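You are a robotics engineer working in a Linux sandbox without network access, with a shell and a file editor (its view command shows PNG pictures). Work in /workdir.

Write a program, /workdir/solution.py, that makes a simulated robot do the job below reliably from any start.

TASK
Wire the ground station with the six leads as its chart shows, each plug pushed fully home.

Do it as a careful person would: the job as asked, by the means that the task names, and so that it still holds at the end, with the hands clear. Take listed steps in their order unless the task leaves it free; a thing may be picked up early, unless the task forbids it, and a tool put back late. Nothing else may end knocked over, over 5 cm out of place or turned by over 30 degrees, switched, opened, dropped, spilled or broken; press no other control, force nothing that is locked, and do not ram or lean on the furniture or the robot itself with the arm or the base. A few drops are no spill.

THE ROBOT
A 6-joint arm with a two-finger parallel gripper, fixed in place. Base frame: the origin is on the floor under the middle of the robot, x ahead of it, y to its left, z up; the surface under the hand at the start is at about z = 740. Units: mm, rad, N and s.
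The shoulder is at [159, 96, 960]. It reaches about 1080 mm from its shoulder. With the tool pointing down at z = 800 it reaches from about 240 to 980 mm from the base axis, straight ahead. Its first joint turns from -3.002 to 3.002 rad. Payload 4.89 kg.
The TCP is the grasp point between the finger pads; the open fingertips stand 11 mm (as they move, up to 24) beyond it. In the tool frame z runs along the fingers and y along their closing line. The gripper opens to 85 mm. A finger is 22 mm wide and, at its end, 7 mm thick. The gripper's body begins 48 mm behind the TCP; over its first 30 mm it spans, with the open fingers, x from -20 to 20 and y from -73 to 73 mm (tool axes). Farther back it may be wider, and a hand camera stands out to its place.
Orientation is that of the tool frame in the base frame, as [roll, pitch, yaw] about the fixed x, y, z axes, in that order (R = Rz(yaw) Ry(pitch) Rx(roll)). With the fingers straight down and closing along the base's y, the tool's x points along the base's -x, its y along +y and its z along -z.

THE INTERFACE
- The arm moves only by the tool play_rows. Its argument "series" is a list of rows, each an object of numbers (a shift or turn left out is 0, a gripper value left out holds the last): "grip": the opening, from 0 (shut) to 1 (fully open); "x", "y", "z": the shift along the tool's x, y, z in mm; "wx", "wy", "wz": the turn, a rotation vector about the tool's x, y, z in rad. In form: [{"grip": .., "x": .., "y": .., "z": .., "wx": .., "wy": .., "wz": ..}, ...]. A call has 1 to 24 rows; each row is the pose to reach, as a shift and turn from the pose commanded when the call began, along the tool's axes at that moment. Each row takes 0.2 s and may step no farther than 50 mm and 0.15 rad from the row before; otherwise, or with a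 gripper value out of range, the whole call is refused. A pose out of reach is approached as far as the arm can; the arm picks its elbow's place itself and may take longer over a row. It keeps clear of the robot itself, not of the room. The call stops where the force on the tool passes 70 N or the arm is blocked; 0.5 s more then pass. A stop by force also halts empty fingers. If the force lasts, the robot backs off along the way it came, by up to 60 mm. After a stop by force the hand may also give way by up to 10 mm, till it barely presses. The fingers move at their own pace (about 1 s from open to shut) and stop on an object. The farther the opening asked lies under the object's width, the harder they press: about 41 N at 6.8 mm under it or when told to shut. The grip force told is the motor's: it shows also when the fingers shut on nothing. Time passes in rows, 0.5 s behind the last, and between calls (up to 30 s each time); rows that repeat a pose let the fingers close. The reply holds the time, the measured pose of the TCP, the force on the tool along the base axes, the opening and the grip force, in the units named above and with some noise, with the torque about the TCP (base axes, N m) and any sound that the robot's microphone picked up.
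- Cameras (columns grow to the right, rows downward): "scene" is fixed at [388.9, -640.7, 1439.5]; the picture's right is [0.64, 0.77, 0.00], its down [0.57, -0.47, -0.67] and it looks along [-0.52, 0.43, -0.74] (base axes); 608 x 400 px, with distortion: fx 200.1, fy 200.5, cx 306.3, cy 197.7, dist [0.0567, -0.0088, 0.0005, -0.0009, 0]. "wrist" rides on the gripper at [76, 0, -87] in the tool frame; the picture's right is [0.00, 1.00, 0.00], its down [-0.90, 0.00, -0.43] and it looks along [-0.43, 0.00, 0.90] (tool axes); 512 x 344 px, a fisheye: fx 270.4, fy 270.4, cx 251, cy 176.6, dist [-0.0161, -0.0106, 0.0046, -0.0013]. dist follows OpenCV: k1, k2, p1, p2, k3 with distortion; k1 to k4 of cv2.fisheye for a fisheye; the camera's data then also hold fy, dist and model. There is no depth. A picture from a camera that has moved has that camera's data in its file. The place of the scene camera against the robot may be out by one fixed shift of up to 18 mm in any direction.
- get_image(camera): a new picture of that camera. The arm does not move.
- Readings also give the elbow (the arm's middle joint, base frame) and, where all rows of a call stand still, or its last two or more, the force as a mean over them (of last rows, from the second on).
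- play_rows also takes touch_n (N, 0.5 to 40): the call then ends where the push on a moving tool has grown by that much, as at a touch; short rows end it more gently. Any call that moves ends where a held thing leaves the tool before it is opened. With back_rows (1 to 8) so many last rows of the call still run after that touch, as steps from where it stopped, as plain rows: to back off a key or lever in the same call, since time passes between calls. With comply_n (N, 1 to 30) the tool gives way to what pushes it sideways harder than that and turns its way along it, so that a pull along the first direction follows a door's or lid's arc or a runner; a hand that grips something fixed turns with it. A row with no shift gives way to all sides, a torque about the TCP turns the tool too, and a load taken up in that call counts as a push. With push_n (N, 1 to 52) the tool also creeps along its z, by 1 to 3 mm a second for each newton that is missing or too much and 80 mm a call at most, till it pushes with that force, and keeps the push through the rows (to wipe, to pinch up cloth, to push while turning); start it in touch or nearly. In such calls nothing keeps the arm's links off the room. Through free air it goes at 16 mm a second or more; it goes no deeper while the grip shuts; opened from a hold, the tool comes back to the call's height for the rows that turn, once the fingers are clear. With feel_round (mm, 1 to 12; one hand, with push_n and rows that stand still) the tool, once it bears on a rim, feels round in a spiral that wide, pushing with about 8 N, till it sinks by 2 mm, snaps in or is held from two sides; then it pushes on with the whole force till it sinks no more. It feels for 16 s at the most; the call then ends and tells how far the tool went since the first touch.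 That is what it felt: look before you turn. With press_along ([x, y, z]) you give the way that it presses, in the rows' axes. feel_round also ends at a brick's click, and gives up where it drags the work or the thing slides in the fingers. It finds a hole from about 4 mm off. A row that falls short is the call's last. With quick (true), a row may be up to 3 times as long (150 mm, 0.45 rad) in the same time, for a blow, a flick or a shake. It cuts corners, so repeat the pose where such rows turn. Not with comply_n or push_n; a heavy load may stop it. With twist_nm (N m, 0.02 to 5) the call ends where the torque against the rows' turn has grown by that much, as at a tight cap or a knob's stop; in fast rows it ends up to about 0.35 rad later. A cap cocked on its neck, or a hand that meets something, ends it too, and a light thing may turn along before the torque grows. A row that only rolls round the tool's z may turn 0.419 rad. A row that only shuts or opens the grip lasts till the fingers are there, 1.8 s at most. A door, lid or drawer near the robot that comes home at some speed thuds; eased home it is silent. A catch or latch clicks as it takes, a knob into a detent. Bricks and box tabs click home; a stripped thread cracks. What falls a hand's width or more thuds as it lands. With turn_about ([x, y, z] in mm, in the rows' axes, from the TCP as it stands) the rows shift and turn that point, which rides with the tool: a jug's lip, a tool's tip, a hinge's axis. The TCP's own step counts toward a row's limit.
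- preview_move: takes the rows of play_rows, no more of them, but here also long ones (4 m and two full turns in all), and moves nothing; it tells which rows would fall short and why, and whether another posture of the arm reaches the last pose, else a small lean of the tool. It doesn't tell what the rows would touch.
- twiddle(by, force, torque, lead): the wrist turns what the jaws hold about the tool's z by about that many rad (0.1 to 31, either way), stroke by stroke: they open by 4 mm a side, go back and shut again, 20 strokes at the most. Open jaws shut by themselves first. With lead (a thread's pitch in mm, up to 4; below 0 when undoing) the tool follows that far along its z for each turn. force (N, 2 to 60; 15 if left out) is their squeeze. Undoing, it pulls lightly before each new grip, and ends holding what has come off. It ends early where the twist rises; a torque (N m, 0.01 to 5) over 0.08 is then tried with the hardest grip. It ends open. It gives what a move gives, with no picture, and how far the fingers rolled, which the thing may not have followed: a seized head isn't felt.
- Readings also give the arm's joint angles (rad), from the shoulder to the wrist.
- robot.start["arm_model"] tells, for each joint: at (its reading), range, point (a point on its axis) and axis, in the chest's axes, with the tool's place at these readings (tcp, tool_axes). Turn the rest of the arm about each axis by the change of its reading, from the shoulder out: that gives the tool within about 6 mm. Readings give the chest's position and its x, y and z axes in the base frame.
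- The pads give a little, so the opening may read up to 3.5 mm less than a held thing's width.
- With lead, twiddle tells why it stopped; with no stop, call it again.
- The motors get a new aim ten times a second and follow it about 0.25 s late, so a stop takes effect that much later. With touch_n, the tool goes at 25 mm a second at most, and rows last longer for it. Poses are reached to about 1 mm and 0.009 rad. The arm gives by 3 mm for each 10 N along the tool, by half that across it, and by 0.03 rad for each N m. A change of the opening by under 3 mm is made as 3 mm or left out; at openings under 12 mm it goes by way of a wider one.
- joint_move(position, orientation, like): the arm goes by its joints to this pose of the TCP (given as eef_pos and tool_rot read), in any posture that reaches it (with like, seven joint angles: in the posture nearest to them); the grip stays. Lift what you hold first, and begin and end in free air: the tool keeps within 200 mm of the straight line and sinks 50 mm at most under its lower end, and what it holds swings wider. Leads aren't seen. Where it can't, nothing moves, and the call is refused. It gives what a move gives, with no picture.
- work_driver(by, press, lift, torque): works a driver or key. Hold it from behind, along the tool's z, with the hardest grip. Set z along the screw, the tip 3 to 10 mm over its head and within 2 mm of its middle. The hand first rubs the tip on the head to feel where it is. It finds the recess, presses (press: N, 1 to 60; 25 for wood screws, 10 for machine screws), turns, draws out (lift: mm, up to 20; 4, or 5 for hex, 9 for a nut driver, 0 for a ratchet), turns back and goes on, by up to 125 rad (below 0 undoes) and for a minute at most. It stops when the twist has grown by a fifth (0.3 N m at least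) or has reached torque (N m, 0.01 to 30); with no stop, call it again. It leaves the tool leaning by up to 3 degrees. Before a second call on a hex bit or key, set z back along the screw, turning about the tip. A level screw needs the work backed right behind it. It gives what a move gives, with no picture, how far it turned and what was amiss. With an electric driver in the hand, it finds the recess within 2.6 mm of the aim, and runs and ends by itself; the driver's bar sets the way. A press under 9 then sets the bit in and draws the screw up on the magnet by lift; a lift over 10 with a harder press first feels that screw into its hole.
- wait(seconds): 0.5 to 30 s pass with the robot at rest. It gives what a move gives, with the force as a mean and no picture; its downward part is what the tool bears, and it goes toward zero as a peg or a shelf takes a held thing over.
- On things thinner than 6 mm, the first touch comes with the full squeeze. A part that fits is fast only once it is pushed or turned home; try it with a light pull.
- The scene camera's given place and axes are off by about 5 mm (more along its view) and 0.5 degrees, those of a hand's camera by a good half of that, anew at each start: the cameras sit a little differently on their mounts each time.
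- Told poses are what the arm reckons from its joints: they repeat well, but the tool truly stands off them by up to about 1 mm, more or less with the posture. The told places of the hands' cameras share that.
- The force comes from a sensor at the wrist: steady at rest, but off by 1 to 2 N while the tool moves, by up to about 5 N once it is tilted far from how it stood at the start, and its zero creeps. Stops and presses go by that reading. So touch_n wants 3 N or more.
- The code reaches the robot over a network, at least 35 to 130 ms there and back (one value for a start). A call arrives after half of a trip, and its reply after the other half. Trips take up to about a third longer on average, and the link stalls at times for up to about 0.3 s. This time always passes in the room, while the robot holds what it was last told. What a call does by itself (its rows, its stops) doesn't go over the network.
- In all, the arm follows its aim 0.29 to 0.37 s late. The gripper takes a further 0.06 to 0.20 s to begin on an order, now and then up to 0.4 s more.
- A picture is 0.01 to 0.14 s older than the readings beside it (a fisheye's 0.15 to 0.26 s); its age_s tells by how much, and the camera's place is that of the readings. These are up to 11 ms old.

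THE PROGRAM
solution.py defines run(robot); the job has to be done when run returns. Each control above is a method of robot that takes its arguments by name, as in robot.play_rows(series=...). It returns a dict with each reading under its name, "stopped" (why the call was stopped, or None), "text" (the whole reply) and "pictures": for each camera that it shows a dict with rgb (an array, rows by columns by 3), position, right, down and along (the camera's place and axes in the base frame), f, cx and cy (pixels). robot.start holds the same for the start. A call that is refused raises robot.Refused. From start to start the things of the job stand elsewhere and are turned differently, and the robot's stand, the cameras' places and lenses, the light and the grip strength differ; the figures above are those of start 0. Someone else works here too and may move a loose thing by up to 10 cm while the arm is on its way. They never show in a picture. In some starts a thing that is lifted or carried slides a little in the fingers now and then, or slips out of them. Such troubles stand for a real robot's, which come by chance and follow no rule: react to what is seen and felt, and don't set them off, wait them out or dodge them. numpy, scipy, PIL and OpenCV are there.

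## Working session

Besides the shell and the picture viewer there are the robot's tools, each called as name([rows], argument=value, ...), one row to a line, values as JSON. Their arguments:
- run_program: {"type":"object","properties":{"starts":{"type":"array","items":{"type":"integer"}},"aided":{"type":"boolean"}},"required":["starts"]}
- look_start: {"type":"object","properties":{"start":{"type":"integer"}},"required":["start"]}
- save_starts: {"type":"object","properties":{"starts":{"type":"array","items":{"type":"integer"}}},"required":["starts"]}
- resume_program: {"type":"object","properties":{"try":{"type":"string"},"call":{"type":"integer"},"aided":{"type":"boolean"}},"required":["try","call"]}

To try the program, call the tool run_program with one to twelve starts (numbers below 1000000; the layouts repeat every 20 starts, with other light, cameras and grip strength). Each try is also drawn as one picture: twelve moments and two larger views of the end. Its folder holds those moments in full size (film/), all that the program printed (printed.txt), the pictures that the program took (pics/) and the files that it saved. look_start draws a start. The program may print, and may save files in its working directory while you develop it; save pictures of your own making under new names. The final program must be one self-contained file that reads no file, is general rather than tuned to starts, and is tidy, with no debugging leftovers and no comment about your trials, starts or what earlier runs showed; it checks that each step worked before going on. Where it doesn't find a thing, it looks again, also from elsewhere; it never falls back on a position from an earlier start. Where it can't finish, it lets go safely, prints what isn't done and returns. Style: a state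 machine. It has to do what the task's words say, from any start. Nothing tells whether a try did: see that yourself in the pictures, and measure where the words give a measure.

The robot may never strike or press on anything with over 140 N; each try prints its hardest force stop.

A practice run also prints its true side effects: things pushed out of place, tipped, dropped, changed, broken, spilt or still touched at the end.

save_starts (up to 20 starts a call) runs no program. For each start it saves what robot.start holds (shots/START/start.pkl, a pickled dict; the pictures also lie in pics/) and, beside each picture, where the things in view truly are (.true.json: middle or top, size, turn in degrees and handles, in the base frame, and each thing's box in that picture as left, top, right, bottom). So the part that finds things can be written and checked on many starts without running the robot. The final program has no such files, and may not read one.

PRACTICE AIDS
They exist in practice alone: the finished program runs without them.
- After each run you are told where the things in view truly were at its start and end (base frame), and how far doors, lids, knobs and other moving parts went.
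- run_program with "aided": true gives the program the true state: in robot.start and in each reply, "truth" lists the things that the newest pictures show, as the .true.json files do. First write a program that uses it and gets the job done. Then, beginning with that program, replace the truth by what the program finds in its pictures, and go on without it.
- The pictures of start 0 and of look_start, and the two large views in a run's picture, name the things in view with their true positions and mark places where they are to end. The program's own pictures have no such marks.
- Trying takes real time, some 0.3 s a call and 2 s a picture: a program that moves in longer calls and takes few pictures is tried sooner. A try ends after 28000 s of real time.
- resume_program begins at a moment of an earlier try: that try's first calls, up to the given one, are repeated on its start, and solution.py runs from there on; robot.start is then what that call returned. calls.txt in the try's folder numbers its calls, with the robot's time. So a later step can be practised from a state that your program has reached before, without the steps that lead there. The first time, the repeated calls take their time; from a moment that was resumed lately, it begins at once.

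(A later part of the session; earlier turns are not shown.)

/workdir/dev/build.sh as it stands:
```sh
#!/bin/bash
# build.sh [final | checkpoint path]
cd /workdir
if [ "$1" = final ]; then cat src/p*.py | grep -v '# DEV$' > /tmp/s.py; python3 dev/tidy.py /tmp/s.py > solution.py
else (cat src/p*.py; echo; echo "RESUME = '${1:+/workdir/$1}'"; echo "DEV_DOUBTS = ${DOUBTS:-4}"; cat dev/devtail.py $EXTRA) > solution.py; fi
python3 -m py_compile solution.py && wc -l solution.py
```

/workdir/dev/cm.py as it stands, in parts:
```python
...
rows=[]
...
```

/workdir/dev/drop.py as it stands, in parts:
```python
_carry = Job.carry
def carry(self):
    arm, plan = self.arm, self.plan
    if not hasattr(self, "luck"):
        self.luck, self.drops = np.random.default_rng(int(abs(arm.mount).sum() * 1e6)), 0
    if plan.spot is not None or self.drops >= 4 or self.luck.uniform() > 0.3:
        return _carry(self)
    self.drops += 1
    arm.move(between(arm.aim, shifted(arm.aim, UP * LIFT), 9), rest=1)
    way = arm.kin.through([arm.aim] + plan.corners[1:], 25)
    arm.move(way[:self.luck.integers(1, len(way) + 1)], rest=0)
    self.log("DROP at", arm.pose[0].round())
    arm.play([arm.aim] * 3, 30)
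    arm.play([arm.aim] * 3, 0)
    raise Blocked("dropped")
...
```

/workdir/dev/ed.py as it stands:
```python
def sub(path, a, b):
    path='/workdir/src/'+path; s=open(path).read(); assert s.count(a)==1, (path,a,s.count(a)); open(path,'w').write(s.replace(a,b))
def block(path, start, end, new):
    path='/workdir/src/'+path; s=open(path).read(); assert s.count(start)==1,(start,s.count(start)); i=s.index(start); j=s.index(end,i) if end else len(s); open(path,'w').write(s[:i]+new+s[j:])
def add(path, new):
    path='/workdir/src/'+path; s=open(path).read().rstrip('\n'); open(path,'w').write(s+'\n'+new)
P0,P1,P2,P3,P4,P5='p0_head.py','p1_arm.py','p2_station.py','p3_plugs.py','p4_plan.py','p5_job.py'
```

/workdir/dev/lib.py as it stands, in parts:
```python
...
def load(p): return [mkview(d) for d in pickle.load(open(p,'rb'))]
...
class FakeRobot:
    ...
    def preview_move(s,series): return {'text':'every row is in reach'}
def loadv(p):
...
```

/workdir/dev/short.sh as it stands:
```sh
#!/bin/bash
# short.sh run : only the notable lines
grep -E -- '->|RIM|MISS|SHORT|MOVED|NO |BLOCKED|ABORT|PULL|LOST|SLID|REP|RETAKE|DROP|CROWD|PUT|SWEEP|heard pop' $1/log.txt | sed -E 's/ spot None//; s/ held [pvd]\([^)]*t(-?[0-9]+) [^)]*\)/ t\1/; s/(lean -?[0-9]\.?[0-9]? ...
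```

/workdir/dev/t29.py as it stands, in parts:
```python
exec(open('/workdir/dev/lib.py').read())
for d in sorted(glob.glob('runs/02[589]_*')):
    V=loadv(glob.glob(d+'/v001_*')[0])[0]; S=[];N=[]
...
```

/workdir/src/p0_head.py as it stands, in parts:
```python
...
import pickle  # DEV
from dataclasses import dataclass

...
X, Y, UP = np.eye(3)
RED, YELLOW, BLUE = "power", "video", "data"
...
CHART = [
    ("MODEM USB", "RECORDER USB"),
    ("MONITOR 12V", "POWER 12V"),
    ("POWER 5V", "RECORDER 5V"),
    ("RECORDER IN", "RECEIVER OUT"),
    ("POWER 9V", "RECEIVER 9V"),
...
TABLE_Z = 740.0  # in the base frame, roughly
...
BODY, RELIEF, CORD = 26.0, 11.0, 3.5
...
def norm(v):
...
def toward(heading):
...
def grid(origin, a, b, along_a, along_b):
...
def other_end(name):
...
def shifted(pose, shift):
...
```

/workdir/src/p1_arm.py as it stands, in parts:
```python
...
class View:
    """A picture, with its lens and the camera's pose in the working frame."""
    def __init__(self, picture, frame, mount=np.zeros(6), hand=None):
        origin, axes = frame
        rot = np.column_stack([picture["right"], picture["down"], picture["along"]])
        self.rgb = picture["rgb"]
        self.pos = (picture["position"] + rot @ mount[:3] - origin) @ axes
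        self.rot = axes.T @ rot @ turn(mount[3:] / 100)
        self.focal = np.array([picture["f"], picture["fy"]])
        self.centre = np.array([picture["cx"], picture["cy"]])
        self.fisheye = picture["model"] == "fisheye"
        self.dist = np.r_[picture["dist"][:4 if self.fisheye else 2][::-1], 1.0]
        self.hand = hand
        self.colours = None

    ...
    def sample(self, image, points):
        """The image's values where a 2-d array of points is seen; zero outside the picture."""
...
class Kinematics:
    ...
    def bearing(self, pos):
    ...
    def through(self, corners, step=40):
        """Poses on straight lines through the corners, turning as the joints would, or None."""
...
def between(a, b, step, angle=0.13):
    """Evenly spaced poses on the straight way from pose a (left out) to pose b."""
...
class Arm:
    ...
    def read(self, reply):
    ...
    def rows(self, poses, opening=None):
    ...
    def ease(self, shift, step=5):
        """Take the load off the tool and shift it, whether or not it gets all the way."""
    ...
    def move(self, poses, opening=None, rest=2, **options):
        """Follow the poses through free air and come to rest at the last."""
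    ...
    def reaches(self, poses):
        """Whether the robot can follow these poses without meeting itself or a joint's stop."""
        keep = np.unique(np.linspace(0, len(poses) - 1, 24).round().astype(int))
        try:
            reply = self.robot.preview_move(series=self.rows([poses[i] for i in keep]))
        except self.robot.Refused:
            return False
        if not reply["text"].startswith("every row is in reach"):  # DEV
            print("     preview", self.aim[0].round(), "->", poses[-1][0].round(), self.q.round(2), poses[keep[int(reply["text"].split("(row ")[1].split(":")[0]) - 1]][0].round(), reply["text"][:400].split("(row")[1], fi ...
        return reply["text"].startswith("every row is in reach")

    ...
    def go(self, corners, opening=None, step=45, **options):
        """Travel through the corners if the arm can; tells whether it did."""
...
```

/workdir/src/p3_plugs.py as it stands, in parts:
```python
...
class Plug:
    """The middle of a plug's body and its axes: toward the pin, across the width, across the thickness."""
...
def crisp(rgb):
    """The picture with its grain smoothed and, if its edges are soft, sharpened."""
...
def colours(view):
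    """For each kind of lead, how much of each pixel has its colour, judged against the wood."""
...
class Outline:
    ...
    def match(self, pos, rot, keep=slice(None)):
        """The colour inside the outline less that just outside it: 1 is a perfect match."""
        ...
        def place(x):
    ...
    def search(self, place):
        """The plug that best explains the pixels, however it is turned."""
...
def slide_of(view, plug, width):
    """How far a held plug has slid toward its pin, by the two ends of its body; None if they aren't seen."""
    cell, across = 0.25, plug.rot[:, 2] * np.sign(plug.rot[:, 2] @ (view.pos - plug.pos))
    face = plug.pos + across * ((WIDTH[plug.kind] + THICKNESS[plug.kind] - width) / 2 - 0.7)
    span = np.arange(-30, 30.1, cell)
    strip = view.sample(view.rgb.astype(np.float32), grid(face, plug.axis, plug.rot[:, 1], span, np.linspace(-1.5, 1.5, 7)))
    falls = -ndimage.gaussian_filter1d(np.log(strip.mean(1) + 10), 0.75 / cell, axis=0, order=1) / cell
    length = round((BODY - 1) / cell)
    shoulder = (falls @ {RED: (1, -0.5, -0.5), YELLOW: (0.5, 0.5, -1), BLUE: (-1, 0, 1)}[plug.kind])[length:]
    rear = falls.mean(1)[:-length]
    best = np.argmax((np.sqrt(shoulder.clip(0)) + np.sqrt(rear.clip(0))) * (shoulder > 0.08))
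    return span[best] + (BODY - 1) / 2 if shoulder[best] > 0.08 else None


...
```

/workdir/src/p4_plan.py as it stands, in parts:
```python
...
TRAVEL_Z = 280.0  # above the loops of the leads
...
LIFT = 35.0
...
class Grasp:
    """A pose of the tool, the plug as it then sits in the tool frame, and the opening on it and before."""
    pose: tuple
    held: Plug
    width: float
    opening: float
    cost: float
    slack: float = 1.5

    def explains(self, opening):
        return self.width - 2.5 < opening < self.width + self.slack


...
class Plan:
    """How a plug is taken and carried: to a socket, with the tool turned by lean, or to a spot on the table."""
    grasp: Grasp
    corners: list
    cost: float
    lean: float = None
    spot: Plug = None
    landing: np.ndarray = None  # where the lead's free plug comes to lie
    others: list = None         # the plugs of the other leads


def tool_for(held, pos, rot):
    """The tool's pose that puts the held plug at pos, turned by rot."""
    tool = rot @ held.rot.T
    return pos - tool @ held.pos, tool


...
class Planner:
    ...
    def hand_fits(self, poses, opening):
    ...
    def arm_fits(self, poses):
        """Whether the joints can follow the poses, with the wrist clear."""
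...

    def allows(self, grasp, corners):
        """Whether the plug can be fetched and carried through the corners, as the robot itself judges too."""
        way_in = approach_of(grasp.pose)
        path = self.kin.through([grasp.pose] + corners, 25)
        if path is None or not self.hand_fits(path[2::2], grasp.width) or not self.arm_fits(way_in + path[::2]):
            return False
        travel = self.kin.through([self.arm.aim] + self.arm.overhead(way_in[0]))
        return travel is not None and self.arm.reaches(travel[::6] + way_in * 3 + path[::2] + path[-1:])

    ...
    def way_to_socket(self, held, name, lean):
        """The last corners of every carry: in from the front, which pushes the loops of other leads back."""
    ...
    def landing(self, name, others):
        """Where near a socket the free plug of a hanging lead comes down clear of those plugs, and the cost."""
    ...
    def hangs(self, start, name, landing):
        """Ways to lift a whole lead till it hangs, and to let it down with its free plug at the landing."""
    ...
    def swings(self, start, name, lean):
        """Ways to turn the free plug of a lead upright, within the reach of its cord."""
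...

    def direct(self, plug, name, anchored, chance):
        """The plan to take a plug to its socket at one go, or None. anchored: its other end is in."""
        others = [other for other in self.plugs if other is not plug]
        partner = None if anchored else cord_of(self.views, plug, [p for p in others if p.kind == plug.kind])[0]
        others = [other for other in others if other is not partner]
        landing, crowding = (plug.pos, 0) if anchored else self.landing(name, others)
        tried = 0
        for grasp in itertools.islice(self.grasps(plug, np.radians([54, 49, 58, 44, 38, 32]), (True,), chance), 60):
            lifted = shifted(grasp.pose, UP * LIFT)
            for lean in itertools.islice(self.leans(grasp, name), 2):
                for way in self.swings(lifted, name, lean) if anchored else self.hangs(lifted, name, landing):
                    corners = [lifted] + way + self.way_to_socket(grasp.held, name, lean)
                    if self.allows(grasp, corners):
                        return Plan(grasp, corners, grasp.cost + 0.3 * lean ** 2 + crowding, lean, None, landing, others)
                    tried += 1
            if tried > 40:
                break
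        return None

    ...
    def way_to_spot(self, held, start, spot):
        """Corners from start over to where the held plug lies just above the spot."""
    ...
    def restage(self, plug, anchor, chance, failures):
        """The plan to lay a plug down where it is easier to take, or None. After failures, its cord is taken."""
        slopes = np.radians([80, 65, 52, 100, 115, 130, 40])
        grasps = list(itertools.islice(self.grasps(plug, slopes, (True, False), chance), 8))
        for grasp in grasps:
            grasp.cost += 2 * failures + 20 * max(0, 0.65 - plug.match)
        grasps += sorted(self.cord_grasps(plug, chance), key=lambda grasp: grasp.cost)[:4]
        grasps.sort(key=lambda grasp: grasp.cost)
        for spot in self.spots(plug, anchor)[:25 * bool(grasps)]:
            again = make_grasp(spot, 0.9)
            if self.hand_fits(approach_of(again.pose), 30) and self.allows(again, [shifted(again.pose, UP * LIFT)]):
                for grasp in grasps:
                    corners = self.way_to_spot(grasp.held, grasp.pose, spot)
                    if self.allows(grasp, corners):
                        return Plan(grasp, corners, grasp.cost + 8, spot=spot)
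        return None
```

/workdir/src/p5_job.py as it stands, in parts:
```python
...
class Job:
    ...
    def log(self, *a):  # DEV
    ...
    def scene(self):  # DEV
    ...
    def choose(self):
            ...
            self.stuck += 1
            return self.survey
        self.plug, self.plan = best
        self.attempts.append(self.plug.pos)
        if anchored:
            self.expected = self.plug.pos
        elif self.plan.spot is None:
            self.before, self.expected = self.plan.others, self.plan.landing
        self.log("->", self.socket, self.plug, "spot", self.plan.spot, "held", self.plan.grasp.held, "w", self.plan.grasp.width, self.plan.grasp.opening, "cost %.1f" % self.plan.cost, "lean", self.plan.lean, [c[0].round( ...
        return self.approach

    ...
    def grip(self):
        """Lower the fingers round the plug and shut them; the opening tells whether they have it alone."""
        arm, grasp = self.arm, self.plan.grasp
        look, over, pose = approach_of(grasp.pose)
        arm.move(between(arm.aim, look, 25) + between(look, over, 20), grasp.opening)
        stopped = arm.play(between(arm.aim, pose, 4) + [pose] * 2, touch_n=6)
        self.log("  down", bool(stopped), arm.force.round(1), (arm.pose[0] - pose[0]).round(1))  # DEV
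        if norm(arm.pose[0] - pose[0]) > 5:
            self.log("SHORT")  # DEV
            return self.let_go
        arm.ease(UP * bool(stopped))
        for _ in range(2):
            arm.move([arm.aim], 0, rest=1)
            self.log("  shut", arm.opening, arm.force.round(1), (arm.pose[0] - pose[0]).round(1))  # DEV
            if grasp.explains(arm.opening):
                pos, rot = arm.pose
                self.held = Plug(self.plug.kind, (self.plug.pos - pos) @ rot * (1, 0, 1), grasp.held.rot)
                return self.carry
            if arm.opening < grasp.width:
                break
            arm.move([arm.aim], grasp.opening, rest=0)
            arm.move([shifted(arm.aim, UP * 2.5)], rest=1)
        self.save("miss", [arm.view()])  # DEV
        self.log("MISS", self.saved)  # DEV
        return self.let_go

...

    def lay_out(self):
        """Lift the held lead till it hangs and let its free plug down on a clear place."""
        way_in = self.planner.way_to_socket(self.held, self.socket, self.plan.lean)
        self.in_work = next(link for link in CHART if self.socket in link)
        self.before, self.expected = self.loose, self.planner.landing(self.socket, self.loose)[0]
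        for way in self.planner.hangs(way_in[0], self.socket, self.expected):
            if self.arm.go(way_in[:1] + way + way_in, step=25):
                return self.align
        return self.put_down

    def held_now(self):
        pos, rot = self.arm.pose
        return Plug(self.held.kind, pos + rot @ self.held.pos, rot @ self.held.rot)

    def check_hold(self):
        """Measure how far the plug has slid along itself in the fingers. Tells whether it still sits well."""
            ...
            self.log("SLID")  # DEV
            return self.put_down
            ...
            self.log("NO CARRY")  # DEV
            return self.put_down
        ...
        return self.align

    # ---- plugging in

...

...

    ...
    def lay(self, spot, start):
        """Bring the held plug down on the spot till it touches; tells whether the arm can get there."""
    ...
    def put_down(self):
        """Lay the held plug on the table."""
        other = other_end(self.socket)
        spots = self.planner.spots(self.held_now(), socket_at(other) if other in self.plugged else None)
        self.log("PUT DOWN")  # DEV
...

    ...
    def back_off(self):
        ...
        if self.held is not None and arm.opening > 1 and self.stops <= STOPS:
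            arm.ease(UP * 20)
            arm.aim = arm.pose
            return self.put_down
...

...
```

```bash
cd /workdir && awk '$1>=1150 && $1<=1400' runs/030_start54/log.txt | grep -E -- '->|BLOCK|held|shut|NO ' | cut -c1-200; cat runs/030_start54/preview.txt | cut -c1-260 | tail -5; grep -n -E ' 118[5-9]| 119[0-2]' runs/030_start54/calls.txt | cut -c1-200 | head -8;  head -16 runs/030_start73/log.txt | cut -c1-200; python3 -c "
import pickle;print(pickle.load(open('shots/14/start.pkl','rb'))['arm_model']['range'])"
```

```text
1162 -> MONITOR IN v(-117.9 -484.9 6.0 h-141 t-0 r0 m0.84) spot None held v(-1.4 -0.0 24.3 h0 t-32 r0 m0.00) w 12.0 28.0 cost 2.7 lean 0 [[-165.0, -546.0, 560.0]]
1180   shut 11.9 [-0.8 -0.3  0.4] [ 0.7 -0.6  0.2]
1182    held 53 11.9 slide 0.5
1189 BLOCKED in carry the arm fell short [-164. -538.  560.] [0. 0. 0.] 11.9 scene 30
1196 BLOCKED in let_go the arm fell short [-164. -539.  561.] [ 0. -0.  0.] 27.9 scene 31
1214 -> MONITOR IN v(-104.1 -487.6 6.0 h-157 t-0 r0 m0.89) spot None held v(-1.4 0.0 24.3 h-0 t-32 r0 m0.00) w 12.0 28.0 cost 0.9 lean 0 [[-165.0, -476.0, 560.0]]
1237   shut 11.9 [-0.4 -0.8  0.6] [-0.1  1.8 -0.1]
1239    held 56 11.9 slide -0.25
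1246 BLOCKED in carry the arm fell short [-164. -479.  560.] [ 0. -0.  0.] 11.9 scene 33
1253 BLOCKED in let_go the arm fell short [-164. -479.  562.] [0. 0. 0.] 27.9 scene 34
1272 -> MONITOR IN v(-139.0 -515.3 6.0 h-153 t-0 r0 m0.87) spot None held v(-2.2 -0.0 24.4 h-0 t-36 r-0 m0.00) w 12.0 28.0 cost 0.2 lean 0 [[-165.0, -466.0, 560.0]]
1298   shut 16.7 [-0.7 -0.5  0.5] [0.5 0.1 0.1]
1307 BLOCKED in carry the arm fell short [-162. -470.  560.] [-0. -0.  0.] 16.7 scene 36
1313 BLOCKED in let_go the arm fell short [-163. -470.  562.] [-0. -0.  0.] 28.6 scene 37
1332 -> MONITOR IN v(-143.3 -478.9 6.0 h101 t-0 r0 m0.88) spot None held v(-2.2 -0.0 24.4 h0 t-36 r0 m0.00) w 12.0 28.0 cost 1.1 lean 0 [[-165.0, -446.0, 560.0]]
1355   shut 11.9 [-0.3 -2.3  0.9] [ 0.1 -0.7  0. ]
1357    held 61 11.9 slide 3.0
1357 NO CARRY
1383 -> MONITOR IN v(-108.3 -473.5 6.0 h79 t-0 r0 m0.86) spot None held v(-2.2 0.0 24.4 h-0 t-36 r-0 m0.00) w 12.0 28.0 cost 2.6 lean 0 [[-135.0, -536.0, 510.0]]
     preview [-163. -470.  562.] -> [-110. -399.   49.] [-1.66 -0.14  1.4   1.56  1.48 -1.86] [-163. -470.  579.]  1: the arm would meet the robot's body; short by 17.0 mm and 0.0 rad; another posture of the arm reaches the last pose)
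     preview [-202.   46.  273.] -> [ -21. -476.   95.] [-0.5  -0.08  2.    1.97  1.59  0.29] [-174. -463.  560.]  15: the arm would meet the robot's body; short by 10.0 mm and 0.506 rad; another posture of the arm reaches the last pose)
     preview [-140. -490.   62.] -> [ -21. -476.   98.] [-1.7   0.63  1.63  1.66  1.35  0.31] [-165. -446.  560.]  14: the arm would meet the robot's body; short by 3.0 mm and 0.157 rad; another posture of the arm reaches the last pose)
     preview [-147.   25.  272.] -> [ -21. -476.   95.] [-0.57  0.    1.92  1.98  1.59  0.22] [-173. -514.  560.]  15: the arm would meet the robot's body; short by 8.0 mm and 0.419 rad; another posture of the arm reaches the last pose)
     preview [-147.   25.  272.] -> [ -21. -476.   95.] [-0.57  0.    1.92  1.98  1.59  0.22] [-164. -534.  560.]  17: the arm would meet the robot's body; short by 4.0 mm and 0.209 rad; another posture of the arm reaches the last pose)
861:861 1187.0 s play_rows
862:862 1188.9 s play_rows
863:863 1188.9 s get_image
864:864 1189.9 s play_rows
865:865 1190.1 s preview_move
866:866 1190.1 s preview_move
867:867 1190.2 s preview_move
868:868 1190.3 s preview_move
28 calib 6 base [-792. -304.  220.]
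28 [call 21]
53 survey 1 n 7 scene 1
53   seats / 0
53 -> MODEM USB d(-178.4 -163.1 4.0 h1 t-0 r0 m0.91) spot None held d(-5.0 -0.0 28.3 h0 t-36 r0 m0.00) w 16.0 32.0 cost 6.3 lean 0 [[-180.0, -60.0, 560.0]]
73   near 2 7 d(-178.0 -162.8 4.0 h1 t-0 r0 m0.94) [0.3 0.3 0. ]
80   down False [0.8 0.9 0.9] [0.  0.2 0.4]
82   shut 16.8 [0.6 0.8 1. ] [0.  0.  0.5]
84    held 3 16.8 slide 0.75
87      heard thud [-190. -164.  292.]
87 BLOCKED in carry stopped in row 10: the held thing left the tool; the command [-190. -164.  292.] [ 1. -0. -1.] 0.0 scene 2
91 [call 65]
112 survey 4 n 7 scene 3
112   seats / 0
112 -> MODEM USB d(-200.3 -160.2 4.0 h-3 t-0 r0 m0.91) spot None held d(-5.5 -0.0 25.6 h-0 t-46 r-0 m0.00) w 16.0 32.0 cost 4.3 lean 0 [[-180.0, -60.0, 560.0]]
134   near 5 7 d(-199.9 -159.7 4.0 h-3 t-0 r0 m0.94) [0.5 0.4 0. ]
[[-2.96706, 2.96706], [-1.65806, 1.95477], [0.0, 0.0], [0.03491, 2.86234], [-1.15192, 4.76475], [-2.96706, 2.96706], [-3.05433, 3.05433]]
```

```bash
cd /workdir && python3 dev/cm.py 030_start58:52:y:-195,-483 030_start73:52:y:-152,-524 030_start54:44:y:-126,-263 030_start58:51:y:-195,-483; S=2.4 W=66; awk '$1>=215 && $1<=232' runs/030_start67/log.txt | cut -c1-200;  awk '$1>=950 && $1<=1000' runs/030_start73/log.txt | cut -c1-200
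```

```text
219   near 8 7 d(-147.4 -124.8 8.8 h-94 t-13 r-87 m0.91) [ 0.9 -0.1 -2.4]
224   down False [-0.7 -0.1  2.4] [-0.5 -0.8 -0.2]
227   shut 9.1 [-0.7 -0.2  2.7] [-0.6 -0.7 -0.1]
229    held 9 9.1 slide 10.0
229 SLID
229 PUT DOWN
954   carried 12.0 [1.9 0.1 1.2] scene 24
954    held 41 12.0 slide -1.25
966      heard snap [ -21. -106.   71.]
968   push 14.7/-0 12.8/2 11.7/4 8.5/3 7.7/6 7.2/8 6.3/11 5.6/15 1.8/13S 1.8/18 1.8/22 [-0.8  1.8] [-0.5  0.1]
970   eased 1.8 [2.5 0.9 3.3]
970 SHORT 1.8
972      heard pop [ -21. -106.   89.]
972    held 42 12.0 slide 0.25
984   SWEEP
994      heard snap [ -20. -106.   71.]
998   push 13.4/2 12.0/4 10.8/6 7.9/6 7.2/8 6.8/10 5.8/13 1.6/10S 1.5/14 1.6/20 1.5/23 [-0.6  1.8] [ 1.8 -0.3]
999   eased 1.6 [ 1.5 -0.4  2.7]
```

View /workdir/view/a.png

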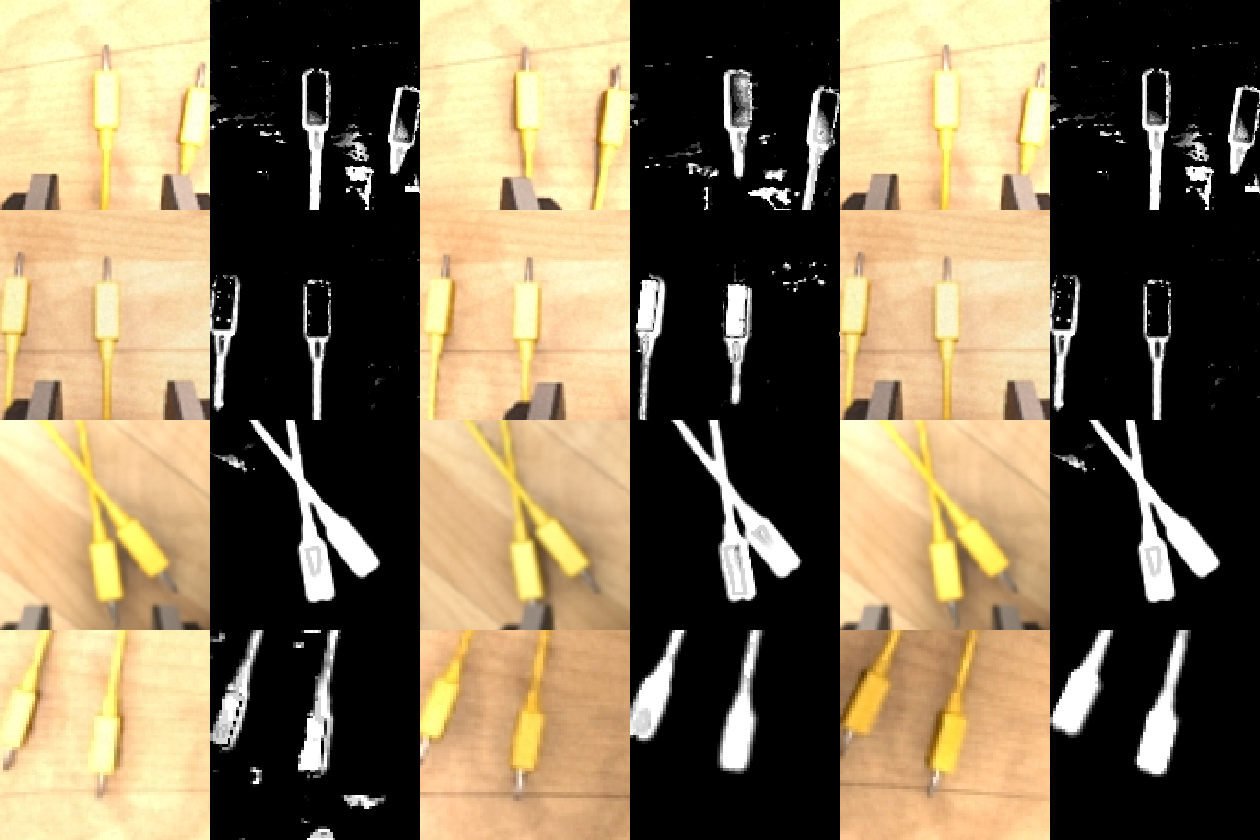

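```bash
cd /workdir && grep -h -B3 -E '^[0-9]+ SHORT [0-9]' runs/02[0-5]*/log.txt | grep -E 'push|SHORT' | cut -c1-170 | head -20; cat runs/02[89]_*/log.txt runs/030*/log.txt | grep -A1 -E 'push.*S' | grep eased | awk '{print $3}' | sort -n | awk '{a[NR]=$1} END{print NR, a[1],a[2],a[int(NR*.05)],a[int(NR/2)],a[int(NR*.95)],a[NR-3],a[NR-2],a[NR-1],a[NR]}'; grep -l -E 'SWEEP' runs/0[12]*/log.txt; S=2.4 W=66 python3 dev/hv.py runs/030_start67 8:01 9 runs/030_start73 41
```

```text
1417   push 10.3/3 8.3/5 7.2/8 6.2/9 5.3/14 2.7/13 1.2/16S 2.4/21 [-0.3  0.6] [-0.8  1.2]
1417 SHORT 2.4
278 -1.8 -0.6 -0.2 0.5 1.3 1.6 1.7 1.7 1.8
runs/028_start52/log.txt
```

View /workdir/view/a.png

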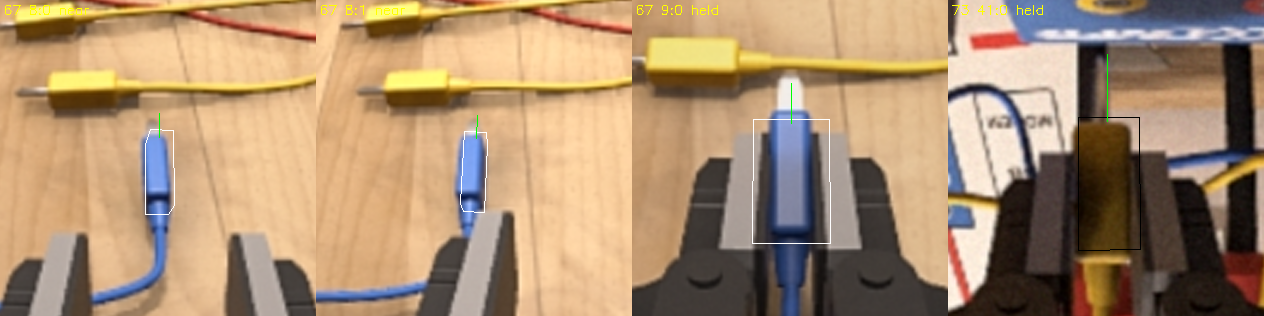

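```bash
cd /workdir && cat > dev/t32.py <<'E'
# slide_of on all saved held views against the logged value
exec(open('/workdir/dev/lib.py').read())
import re
n=0
for d in sorted(sum((glob.glob(a) for a in sys.argv[1:]),[])):
    for l in open(d+'/log.txt'):
        m=re.search(r' w (\S+) ',l)
        if m: w=float(m[1])
        m=re.match(r'\d+    held (\d+) (\S+) slide (\S+)',l)
        if m:
            V,pl,more=loadv(glob.glob(f'{d}/v{int(m[1]):03d}_*')[0]); v=V[0]; pos,rot=v.hand[0]; h=Plug(**more['held'])
            s=slide_of(v,Plug(h.kind,pos+rot@h.pos,rot@h.rot),w if h.kind==BLUE else 12); n+=1
            if s is None or m[3]=='None' or abs(s-float(m[3]))>0.3: print(d[-6:],m[1],h.kind,m[3],s)
print(n)
E
python3 - <<'E'
exec(open('dev/ed.py').read())
block(P3,"    falls = -ndimage","    best = np.argmax",'''    log, length = np.log(strip.mean(1) + 10), round((BODY - 1) / cell)
    tint = log @ {RED: (1, -0.5, -0.5), YELLOW: (0.5, 0.5, -1), BLUE: (-1, 0, 1)}[plug.kind]
    falls = -ndimage.gaussian_filter1d([tint.clip(-0.2), log.mean(1)], 0.75 / cell, order=1) / cell
    shoulder, rear = falls[0, length:], falls[1, :-length]
''')
sub(P1,'''        keep = np.unique(np.linspace(0, len(poses) - 1, 24).round().astype(int))
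        try:
            reply = self.robot.preview_move(series=self.rows([poses[i] for i in keep]))
''','''        def tighter(pose):  # high up, the upper arm leans back toward the robot's body
            inward = -toward(self.kin.bearing(pose[0]))
            return shifted(pose, (inward * 20 + UP * 10) * np.clip((pose[0] + self.frame[0])[2] / 100 - 12, 0, 1))
        keep = np.unique(np.linspace(0, len(poses) - 1, 24).round().astype(int))
        try:
            reply = self.robot.preview_move(series=self.rows([tighter(poses[i]) for i in keep]))
''')
sub(P1,"np.clip((pose[0] + self.frame[0])[2] / 100 - 12, 0, 1))","((pose[0] + self.frame[0])[2] > TABLE_Z + 480))")
sub(P1,"without meeting itself or a joint's stop.","with room to spare from itself and its joints' stops.")
sub(P4,'''    def direct(self''','''    def ways(self, held, start, name, lean, landing):
        """The ways to carry a plug from start to its socket; without a landing, its other end is in."""
        for way in self.swings(start, name, lean) if landing is None else self.hangs(start, name, landing):
            yield way + self.way_to_socket(held, name, lean)

    def direct(self''')
sub(P4,"(plug.pos, 0) if anchored","(None, 0) if anchored")
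sub(P4,"""                for way in self.swings(lifted, name, lean) if anchored else self.hangs(lifted, name, landing):
                    corners = [lifted] + way + self.way_to_socket(grasp.held, name, lean)
                    if self.allows(grasp, corners):
                        return Plan(grasp, corners, grasp.cost + 0.3 * lean ** 2 + crowding, lean, None, landing, others)
""","""                for way in self.ways(grasp.held, lifted, name, lean, landing):
                    if self.allows(grasp, [lifted] + way):
                        return Plan(grasp, grasp.cost + 0.3 * lean ** 2 + crowding, lean, landing, others)
""")
block(P4,"    corners: list\n","\n\ndef tool_for",'''    cost: float
    lean: float = None
    landing: np.ndarray = None  # where the lead's free plug comes to lie
    others: list = None         # the plugs of the other leads
    spot: Plug = None
''')
sub(P4,"""                    corners = self.way_to_spot(grasp.held, grasp.pose, spot)
                    if self.allows(grasp, corners):
                        return Plan(grasp, corners, grasp.cost + 8, spot=spot)""","""                    if self.allows(grasp, self.way_to_spot(grasp.held, grasp.pose, spot)):
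                        return Plan(grasp, grasp.cost + 8, spot=spot)""")
sub(P4,'''        path = self.kin.through([grasp.pose] + corners, 25)
        if path is None or not self.hand_fits(path[2::2], grasp.width) or not self.arm_fits(way_in + path[::2]):
            return False
''','''        path = self.clear_path([grasp.pose] + corners, grasp.width)
        if path is None or not self.arm_fits(way_in + path[::2]):
            return False
''')
sub(P4,'''    def allows(self, grasp, corners):''','''    def clear_path(self, corners, opening):
        """The poses through the corners if the hand and wrist stay clear on them, else None."""
        path = self.kin.through(corners, 25)
        return path if path and self.hand_fits(path[2::2], opening) and self.arm_fits(path[::2]) else None

    def allows(self, grasp, corners):''')
sub(P4,"if path is None or not self.arm_fits(way_in + path[::2]):","if path is None or not self.arm_fits(way_in + path[:4]):")
sub(P5,''', "lean", self.plan.lean, [c[0].round().tolist() for c in self.plan.corners[2:3]])  # DEV''',''', "lean", self.plan.lean, self.plan.landing)  # DEV''')
block(P5,"    def lay_out(self):","    def held_now(",'''    def lay_out(self):
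        """Have the free plug of the held lead come down on a clear place."""
        self.in_work = next(link for link in CHART if self.socket in link)
        self.before, self.expected = self.loose, self.planner.landing(self.socket, self.loose)[0]
        self.plan = replace(self.plan, landing=self.expected)
        self.arm.go(self.planner.way_to_socket(self.held, self.socket, self.plan.lean)[:1], step=25)
        return self.carry

''')
sub(P0,"from dataclasses import dataclass","from dataclasses import dataclass, replace")
sub(P5,"                return self.carry\n            if arm.opening < grasp.width","                return self.lift\n            if arm.opening < grasp.width")
block(P5,"    def carry(self):","    # ---- plugging in",'''    def lift(self):
        arm, plan = self.arm, self.plan
        arm.move(between(arm.aim, shifted(arm.aim, UP * LIFT), 9), rest=1)
        if plan.spot is None:
            return self.carry
        self.stuck -= 0.6
        return self.let_go if self.lay(plan.spot, plan.grasp.pose) else self.put_down

    def carry(self):
        """Take the plug to its socket by the first way that is clear."""
        arm, plan = self.arm, self.plan
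        if self.check_hold():
            for way in self.planner.ways(self.held, arm.aim, self.socket, plan.lean, plan.landing):
                if self.planner.clear_path([arm.aim] + way[:-1], plan.grasp.width) and arm.go(way, step=25):
                    self.log("  carried", way[1][0].round(), arm.opening, arm.force.round(1), "scene", self.scene())  # DEV
                    return self.align
        self.log("NO CARRY")  # DEV
        return self.put_down

''')
sub(P5,'''        other = other_end(self.socket)
        spots = self.planner.spots(''','''        other, height = other_end(self.socket), self.arm.pose[0][2]
        if height > TRAVEL_Z:
            self.arm.ease(UP * (TRAVEL_Z - 60 - height), 25)
        spots = self.planner.spots(''')
sub(P5,'''            arm.ease(UP * 20)
''','''            arm.ease(UP * 20 * (arm.pose[0][2] < TRAVEL_Z))
''')
E
python3 - <<'E'
s=open('/workdir/dev/drop.py').read()
s=s.replace("    arm.move(between(arm.aim, shifted(arm.aim, UP * LIFT), 9), rest=1)\n    way = arm.kin.through([arm.aim] + plan.corners[1:], 25)\n","    way = next((w for w in (arm.kin.through([arm.aim] + c, 25) for c in self.planner.ways(self.held, arm.aim, self.socket, plan.lean, plan.landing)) if w and arm.reaches(w)), None)\n    if way is None: return _carry(self)\n")
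open('/workdir/dev/drop.py','w').write(s)
E
python3 dev/t32.py 'runs/02[89]_*' 'runs/030*'; python3 dev/t27.py 028_start66:17 029_start54:41 | cut -c1-250
```

```text
tart56 7 data None 0.25
tart59 3 data 2.0 1.0
tart67 9 data 10.0 1.0
564
-> POWER 5V p(-109.6 -28.5 6.0 h5 t-0 r0 m0.90) spot None held p(-2.2 0.0 24.4 h-0 t-36 r0 m0.00) w 12.0 28.0 cost 1.5 lean 0 [-135. -280.    6.]
028_start66:17 approach 9.2s
-> MONITOR IN v(-111.0 -253.0 6.6 h46 t-12 r-11 m0.71) spot v(-145.0 -193.0 6.0 h45 t-0 r0 m0.00) held v(-89.1 -2.8 18.3 h-177 t-0 r-0 m0.00) w 3.5 13.5 cost 15.3 lean None None
029_start54:41 approach 9.5s
```

```bash
cd /workdir && cat > dev/t33.py <<'E'
exec(open('/workdir/dev/lib.py').read())
D={}
for d in sorted(glob.glob('runs/02[589]_*')+glob.glob('runs/030*')): D[int(d.split('start')[1])%20]=d
ims=[]
for k in sorted(D):
    V=loadv(glob.glob(D[k]+'/v001_*')[0])[0]
    G=grid(UP*43,X,Y,np.arange(42,-28,-.92),np.arange(30,-560,-.92))
    for v in V: colours(v)
    best=np.array([np.where(v.sample(v.open,G)>.99,-np.linalg.norm((G-v.pos)[...,:2],axis=-1),-1e9) for v in V]).argmax(0)
    im=np.ascontiguousarray(np.take_along_axis(np.array([v.sample(crisp(v.rgb).astype(np.uint8),G) for v in V]),best[None,...,None],0)[0][...,::-1])
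    cv2.putText(im,str(k),(3,16),0,0.55,(0,0,255),2); ims.append(im)
cv2.imwrite('view/a.png',np.vstack([np.hstack(ims[i:i+2]) for i in range(0,20,2)])); print(len(D))
E
python3 dev/t33.py; ls runs/029_start53/pics | head -20
```

```text
20
000_scene.json
000_scene.png
000_wrist.json
000_wrist.png
004_wrist.json
004_wrist.png
008_wrist.json
008_wrist.png
011_wrist.json
011_wrist.png
015_wrist.json
015_wrist.png
018_wrist.json
018_wrist.png
022_wrist.json
022_wrist.png
025_wrist.json
025_wrist.png
030_wrist.json
030_wrist.png
```

View /workdir/view/a.png

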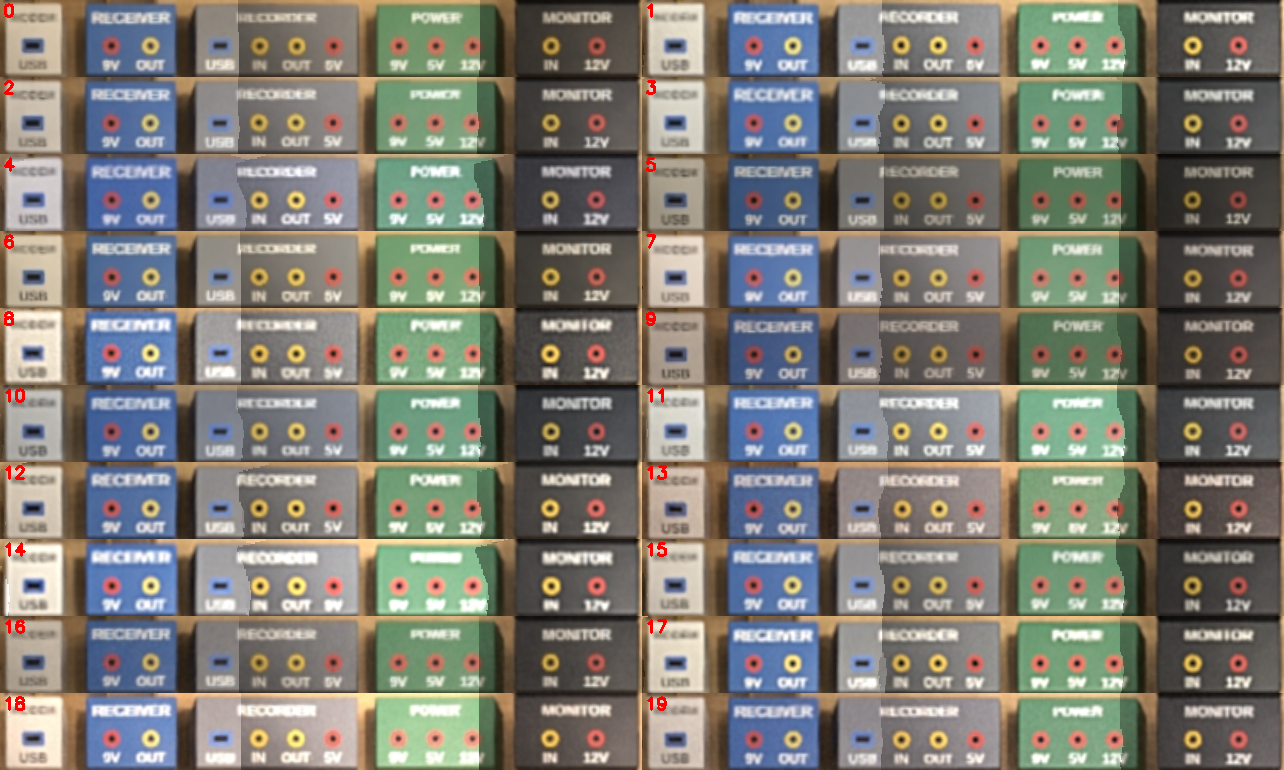

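```bash
cd /workdir && cat > dev/t34.py <<'E'
exec(open('/workdir/dev/lib.py').read())
D={}
for d in sorted(glob.glob('runs/02[589]_*')+glob.glob('runs/030*')): D[int(d.split('start')[1])%20]=d
ims=[]
for k in sorted(D):
    V=loadv(glob.glob(D[k]+'/v001_*')[0])[0]; frame=V[0].frame
    f=sorted(glob.glob(D[k]+'/pics/*_wrist.json'))[int(os.environ.get('I',4))]; j=json.load(open(f)); j=j.get('camera',j) if 'position' not in j else j
    j={a:np.array(b) if isinstance(b,list) else b for a,b in j.items()}; j['rgb']=cv2.imread(f[:-4]+'png')
    v=View(j,frame); s=np.array([math.cos(1.15),0,math.sin(1.15)])
    G=grid(np.array([85.,0,5]),s,Y,np.arange(290,20,-1.6),np.arange(-10,-520,-1.6))
    im=np.ascontiguousarray(v.sample(v.rgb,G)); cv2.putText(im,str(k),(3,16),0,0.55,(0,0,255),2); ims.append(im)
cv2.imwrite('view/a.png',np.vstack([np.hstack(ims[i:i+4]) for i in range(0,20,4)]))
E
python3 dev/t34.py; head -c 400 runs/029_start53/pics/015_wrist.json
```

```text
{"position": [413.9, -496.4, 934.6], "right": [0.7036, 0.7106, 0.0005], "down": [0.3885, -0.3853, 0.837], "along": [0.595, -0.5887, -0.5472], "f": 270.4, "cx": 251.0, "cy": 176.6, "fy": 270.4, "dist": [-0.0161, -0.0106, 0.0046, -0.0013], "model": "fisheye", "age_s": 0.188}
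```

View /workdir/view/a.png

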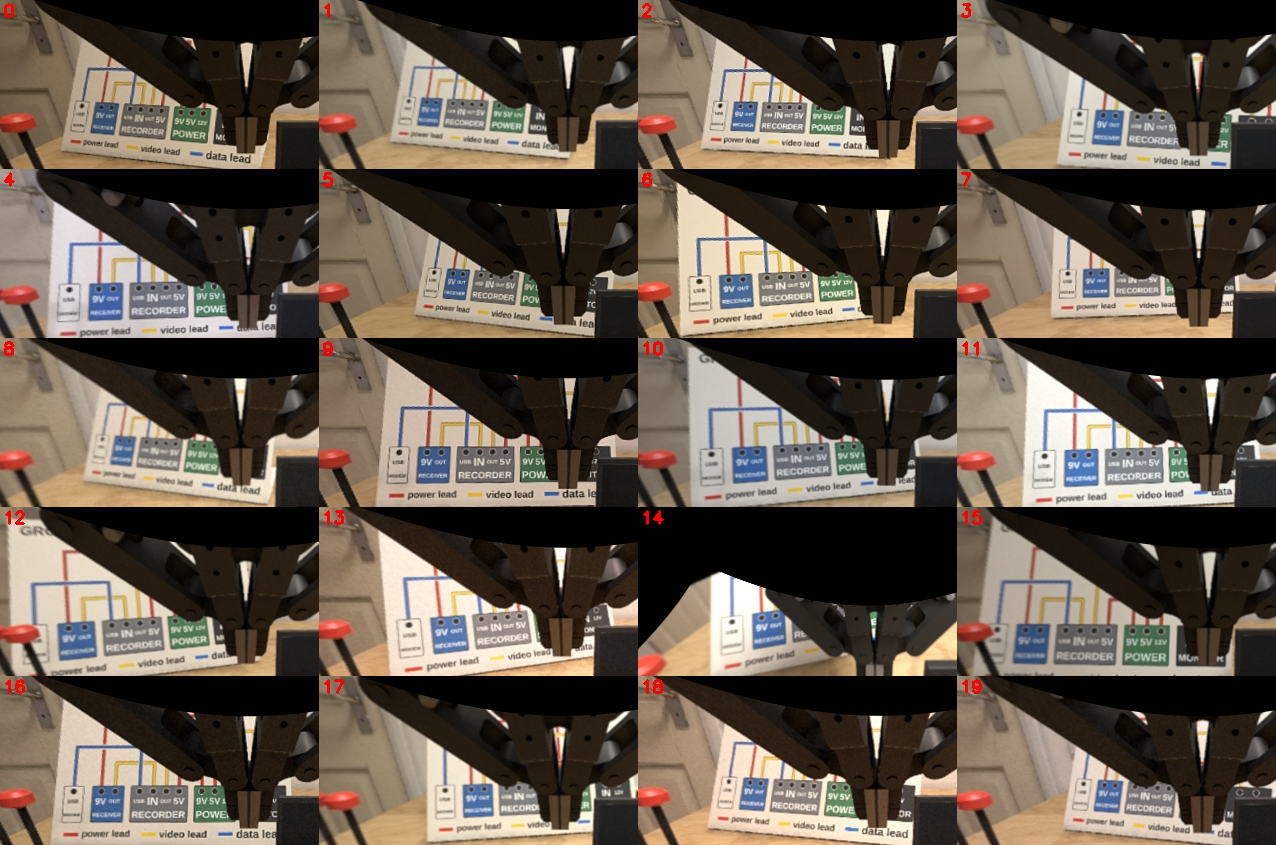

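```bash
cd /workdir && sed -i "s/\*_wrist.json'))\[int(os.environ.get('I',4))\]/*_scene.json'))[0]/; s/np.arange(290,20,-1.6),np.arange(-10,-520,-1.6)/np.arange(300,-20,-1.7),np.arange(0,-540,-1.7)/; s/np.array(\[85.,0,5\])/np.array([130.,0,5])/; s/1\.15/1.0/g" dev/t34.py && python3 dev/t34.py; ls runs/029_start53/film | head -3
```

```text
00_0s.png
01_49s.png
02_123s.png
```

View /workdir/view/a.png

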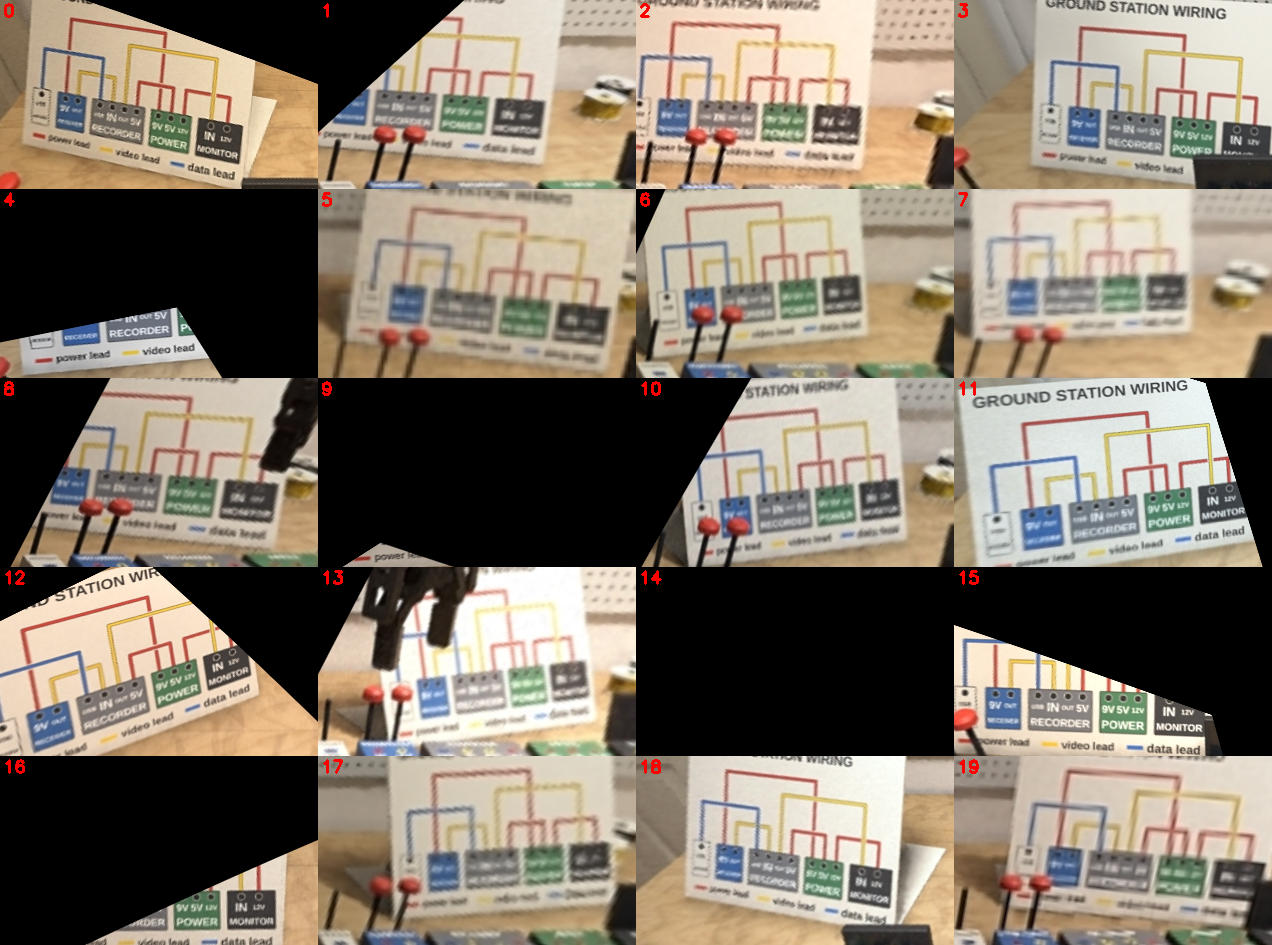

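```bash
cd /workdir && DOUBTS=12 EXTRA=dev/drop.py dev/build.sh && cp -r src old/src_v3c && cat > dev/sum.sh <<'E'
#!/bin/bash
for d in "$@"; do echo "== ${d##*start}:" $(dev/short.sh $d 100 | grep -v -- 'RIM' | sed -E 's/-> ([A-Z]+ [A-Z0-9]+) .*spot.*/RESTAGE \1/; s/.*BLOCKED.*dropped.*/-> /' | grep -v -- '-> ' | tr '\n' ';') "rims" $(grep -c RIM $d/log.txt); done
E
chmod +x dev/sum.sh
```

```text
1659 solution.py
```

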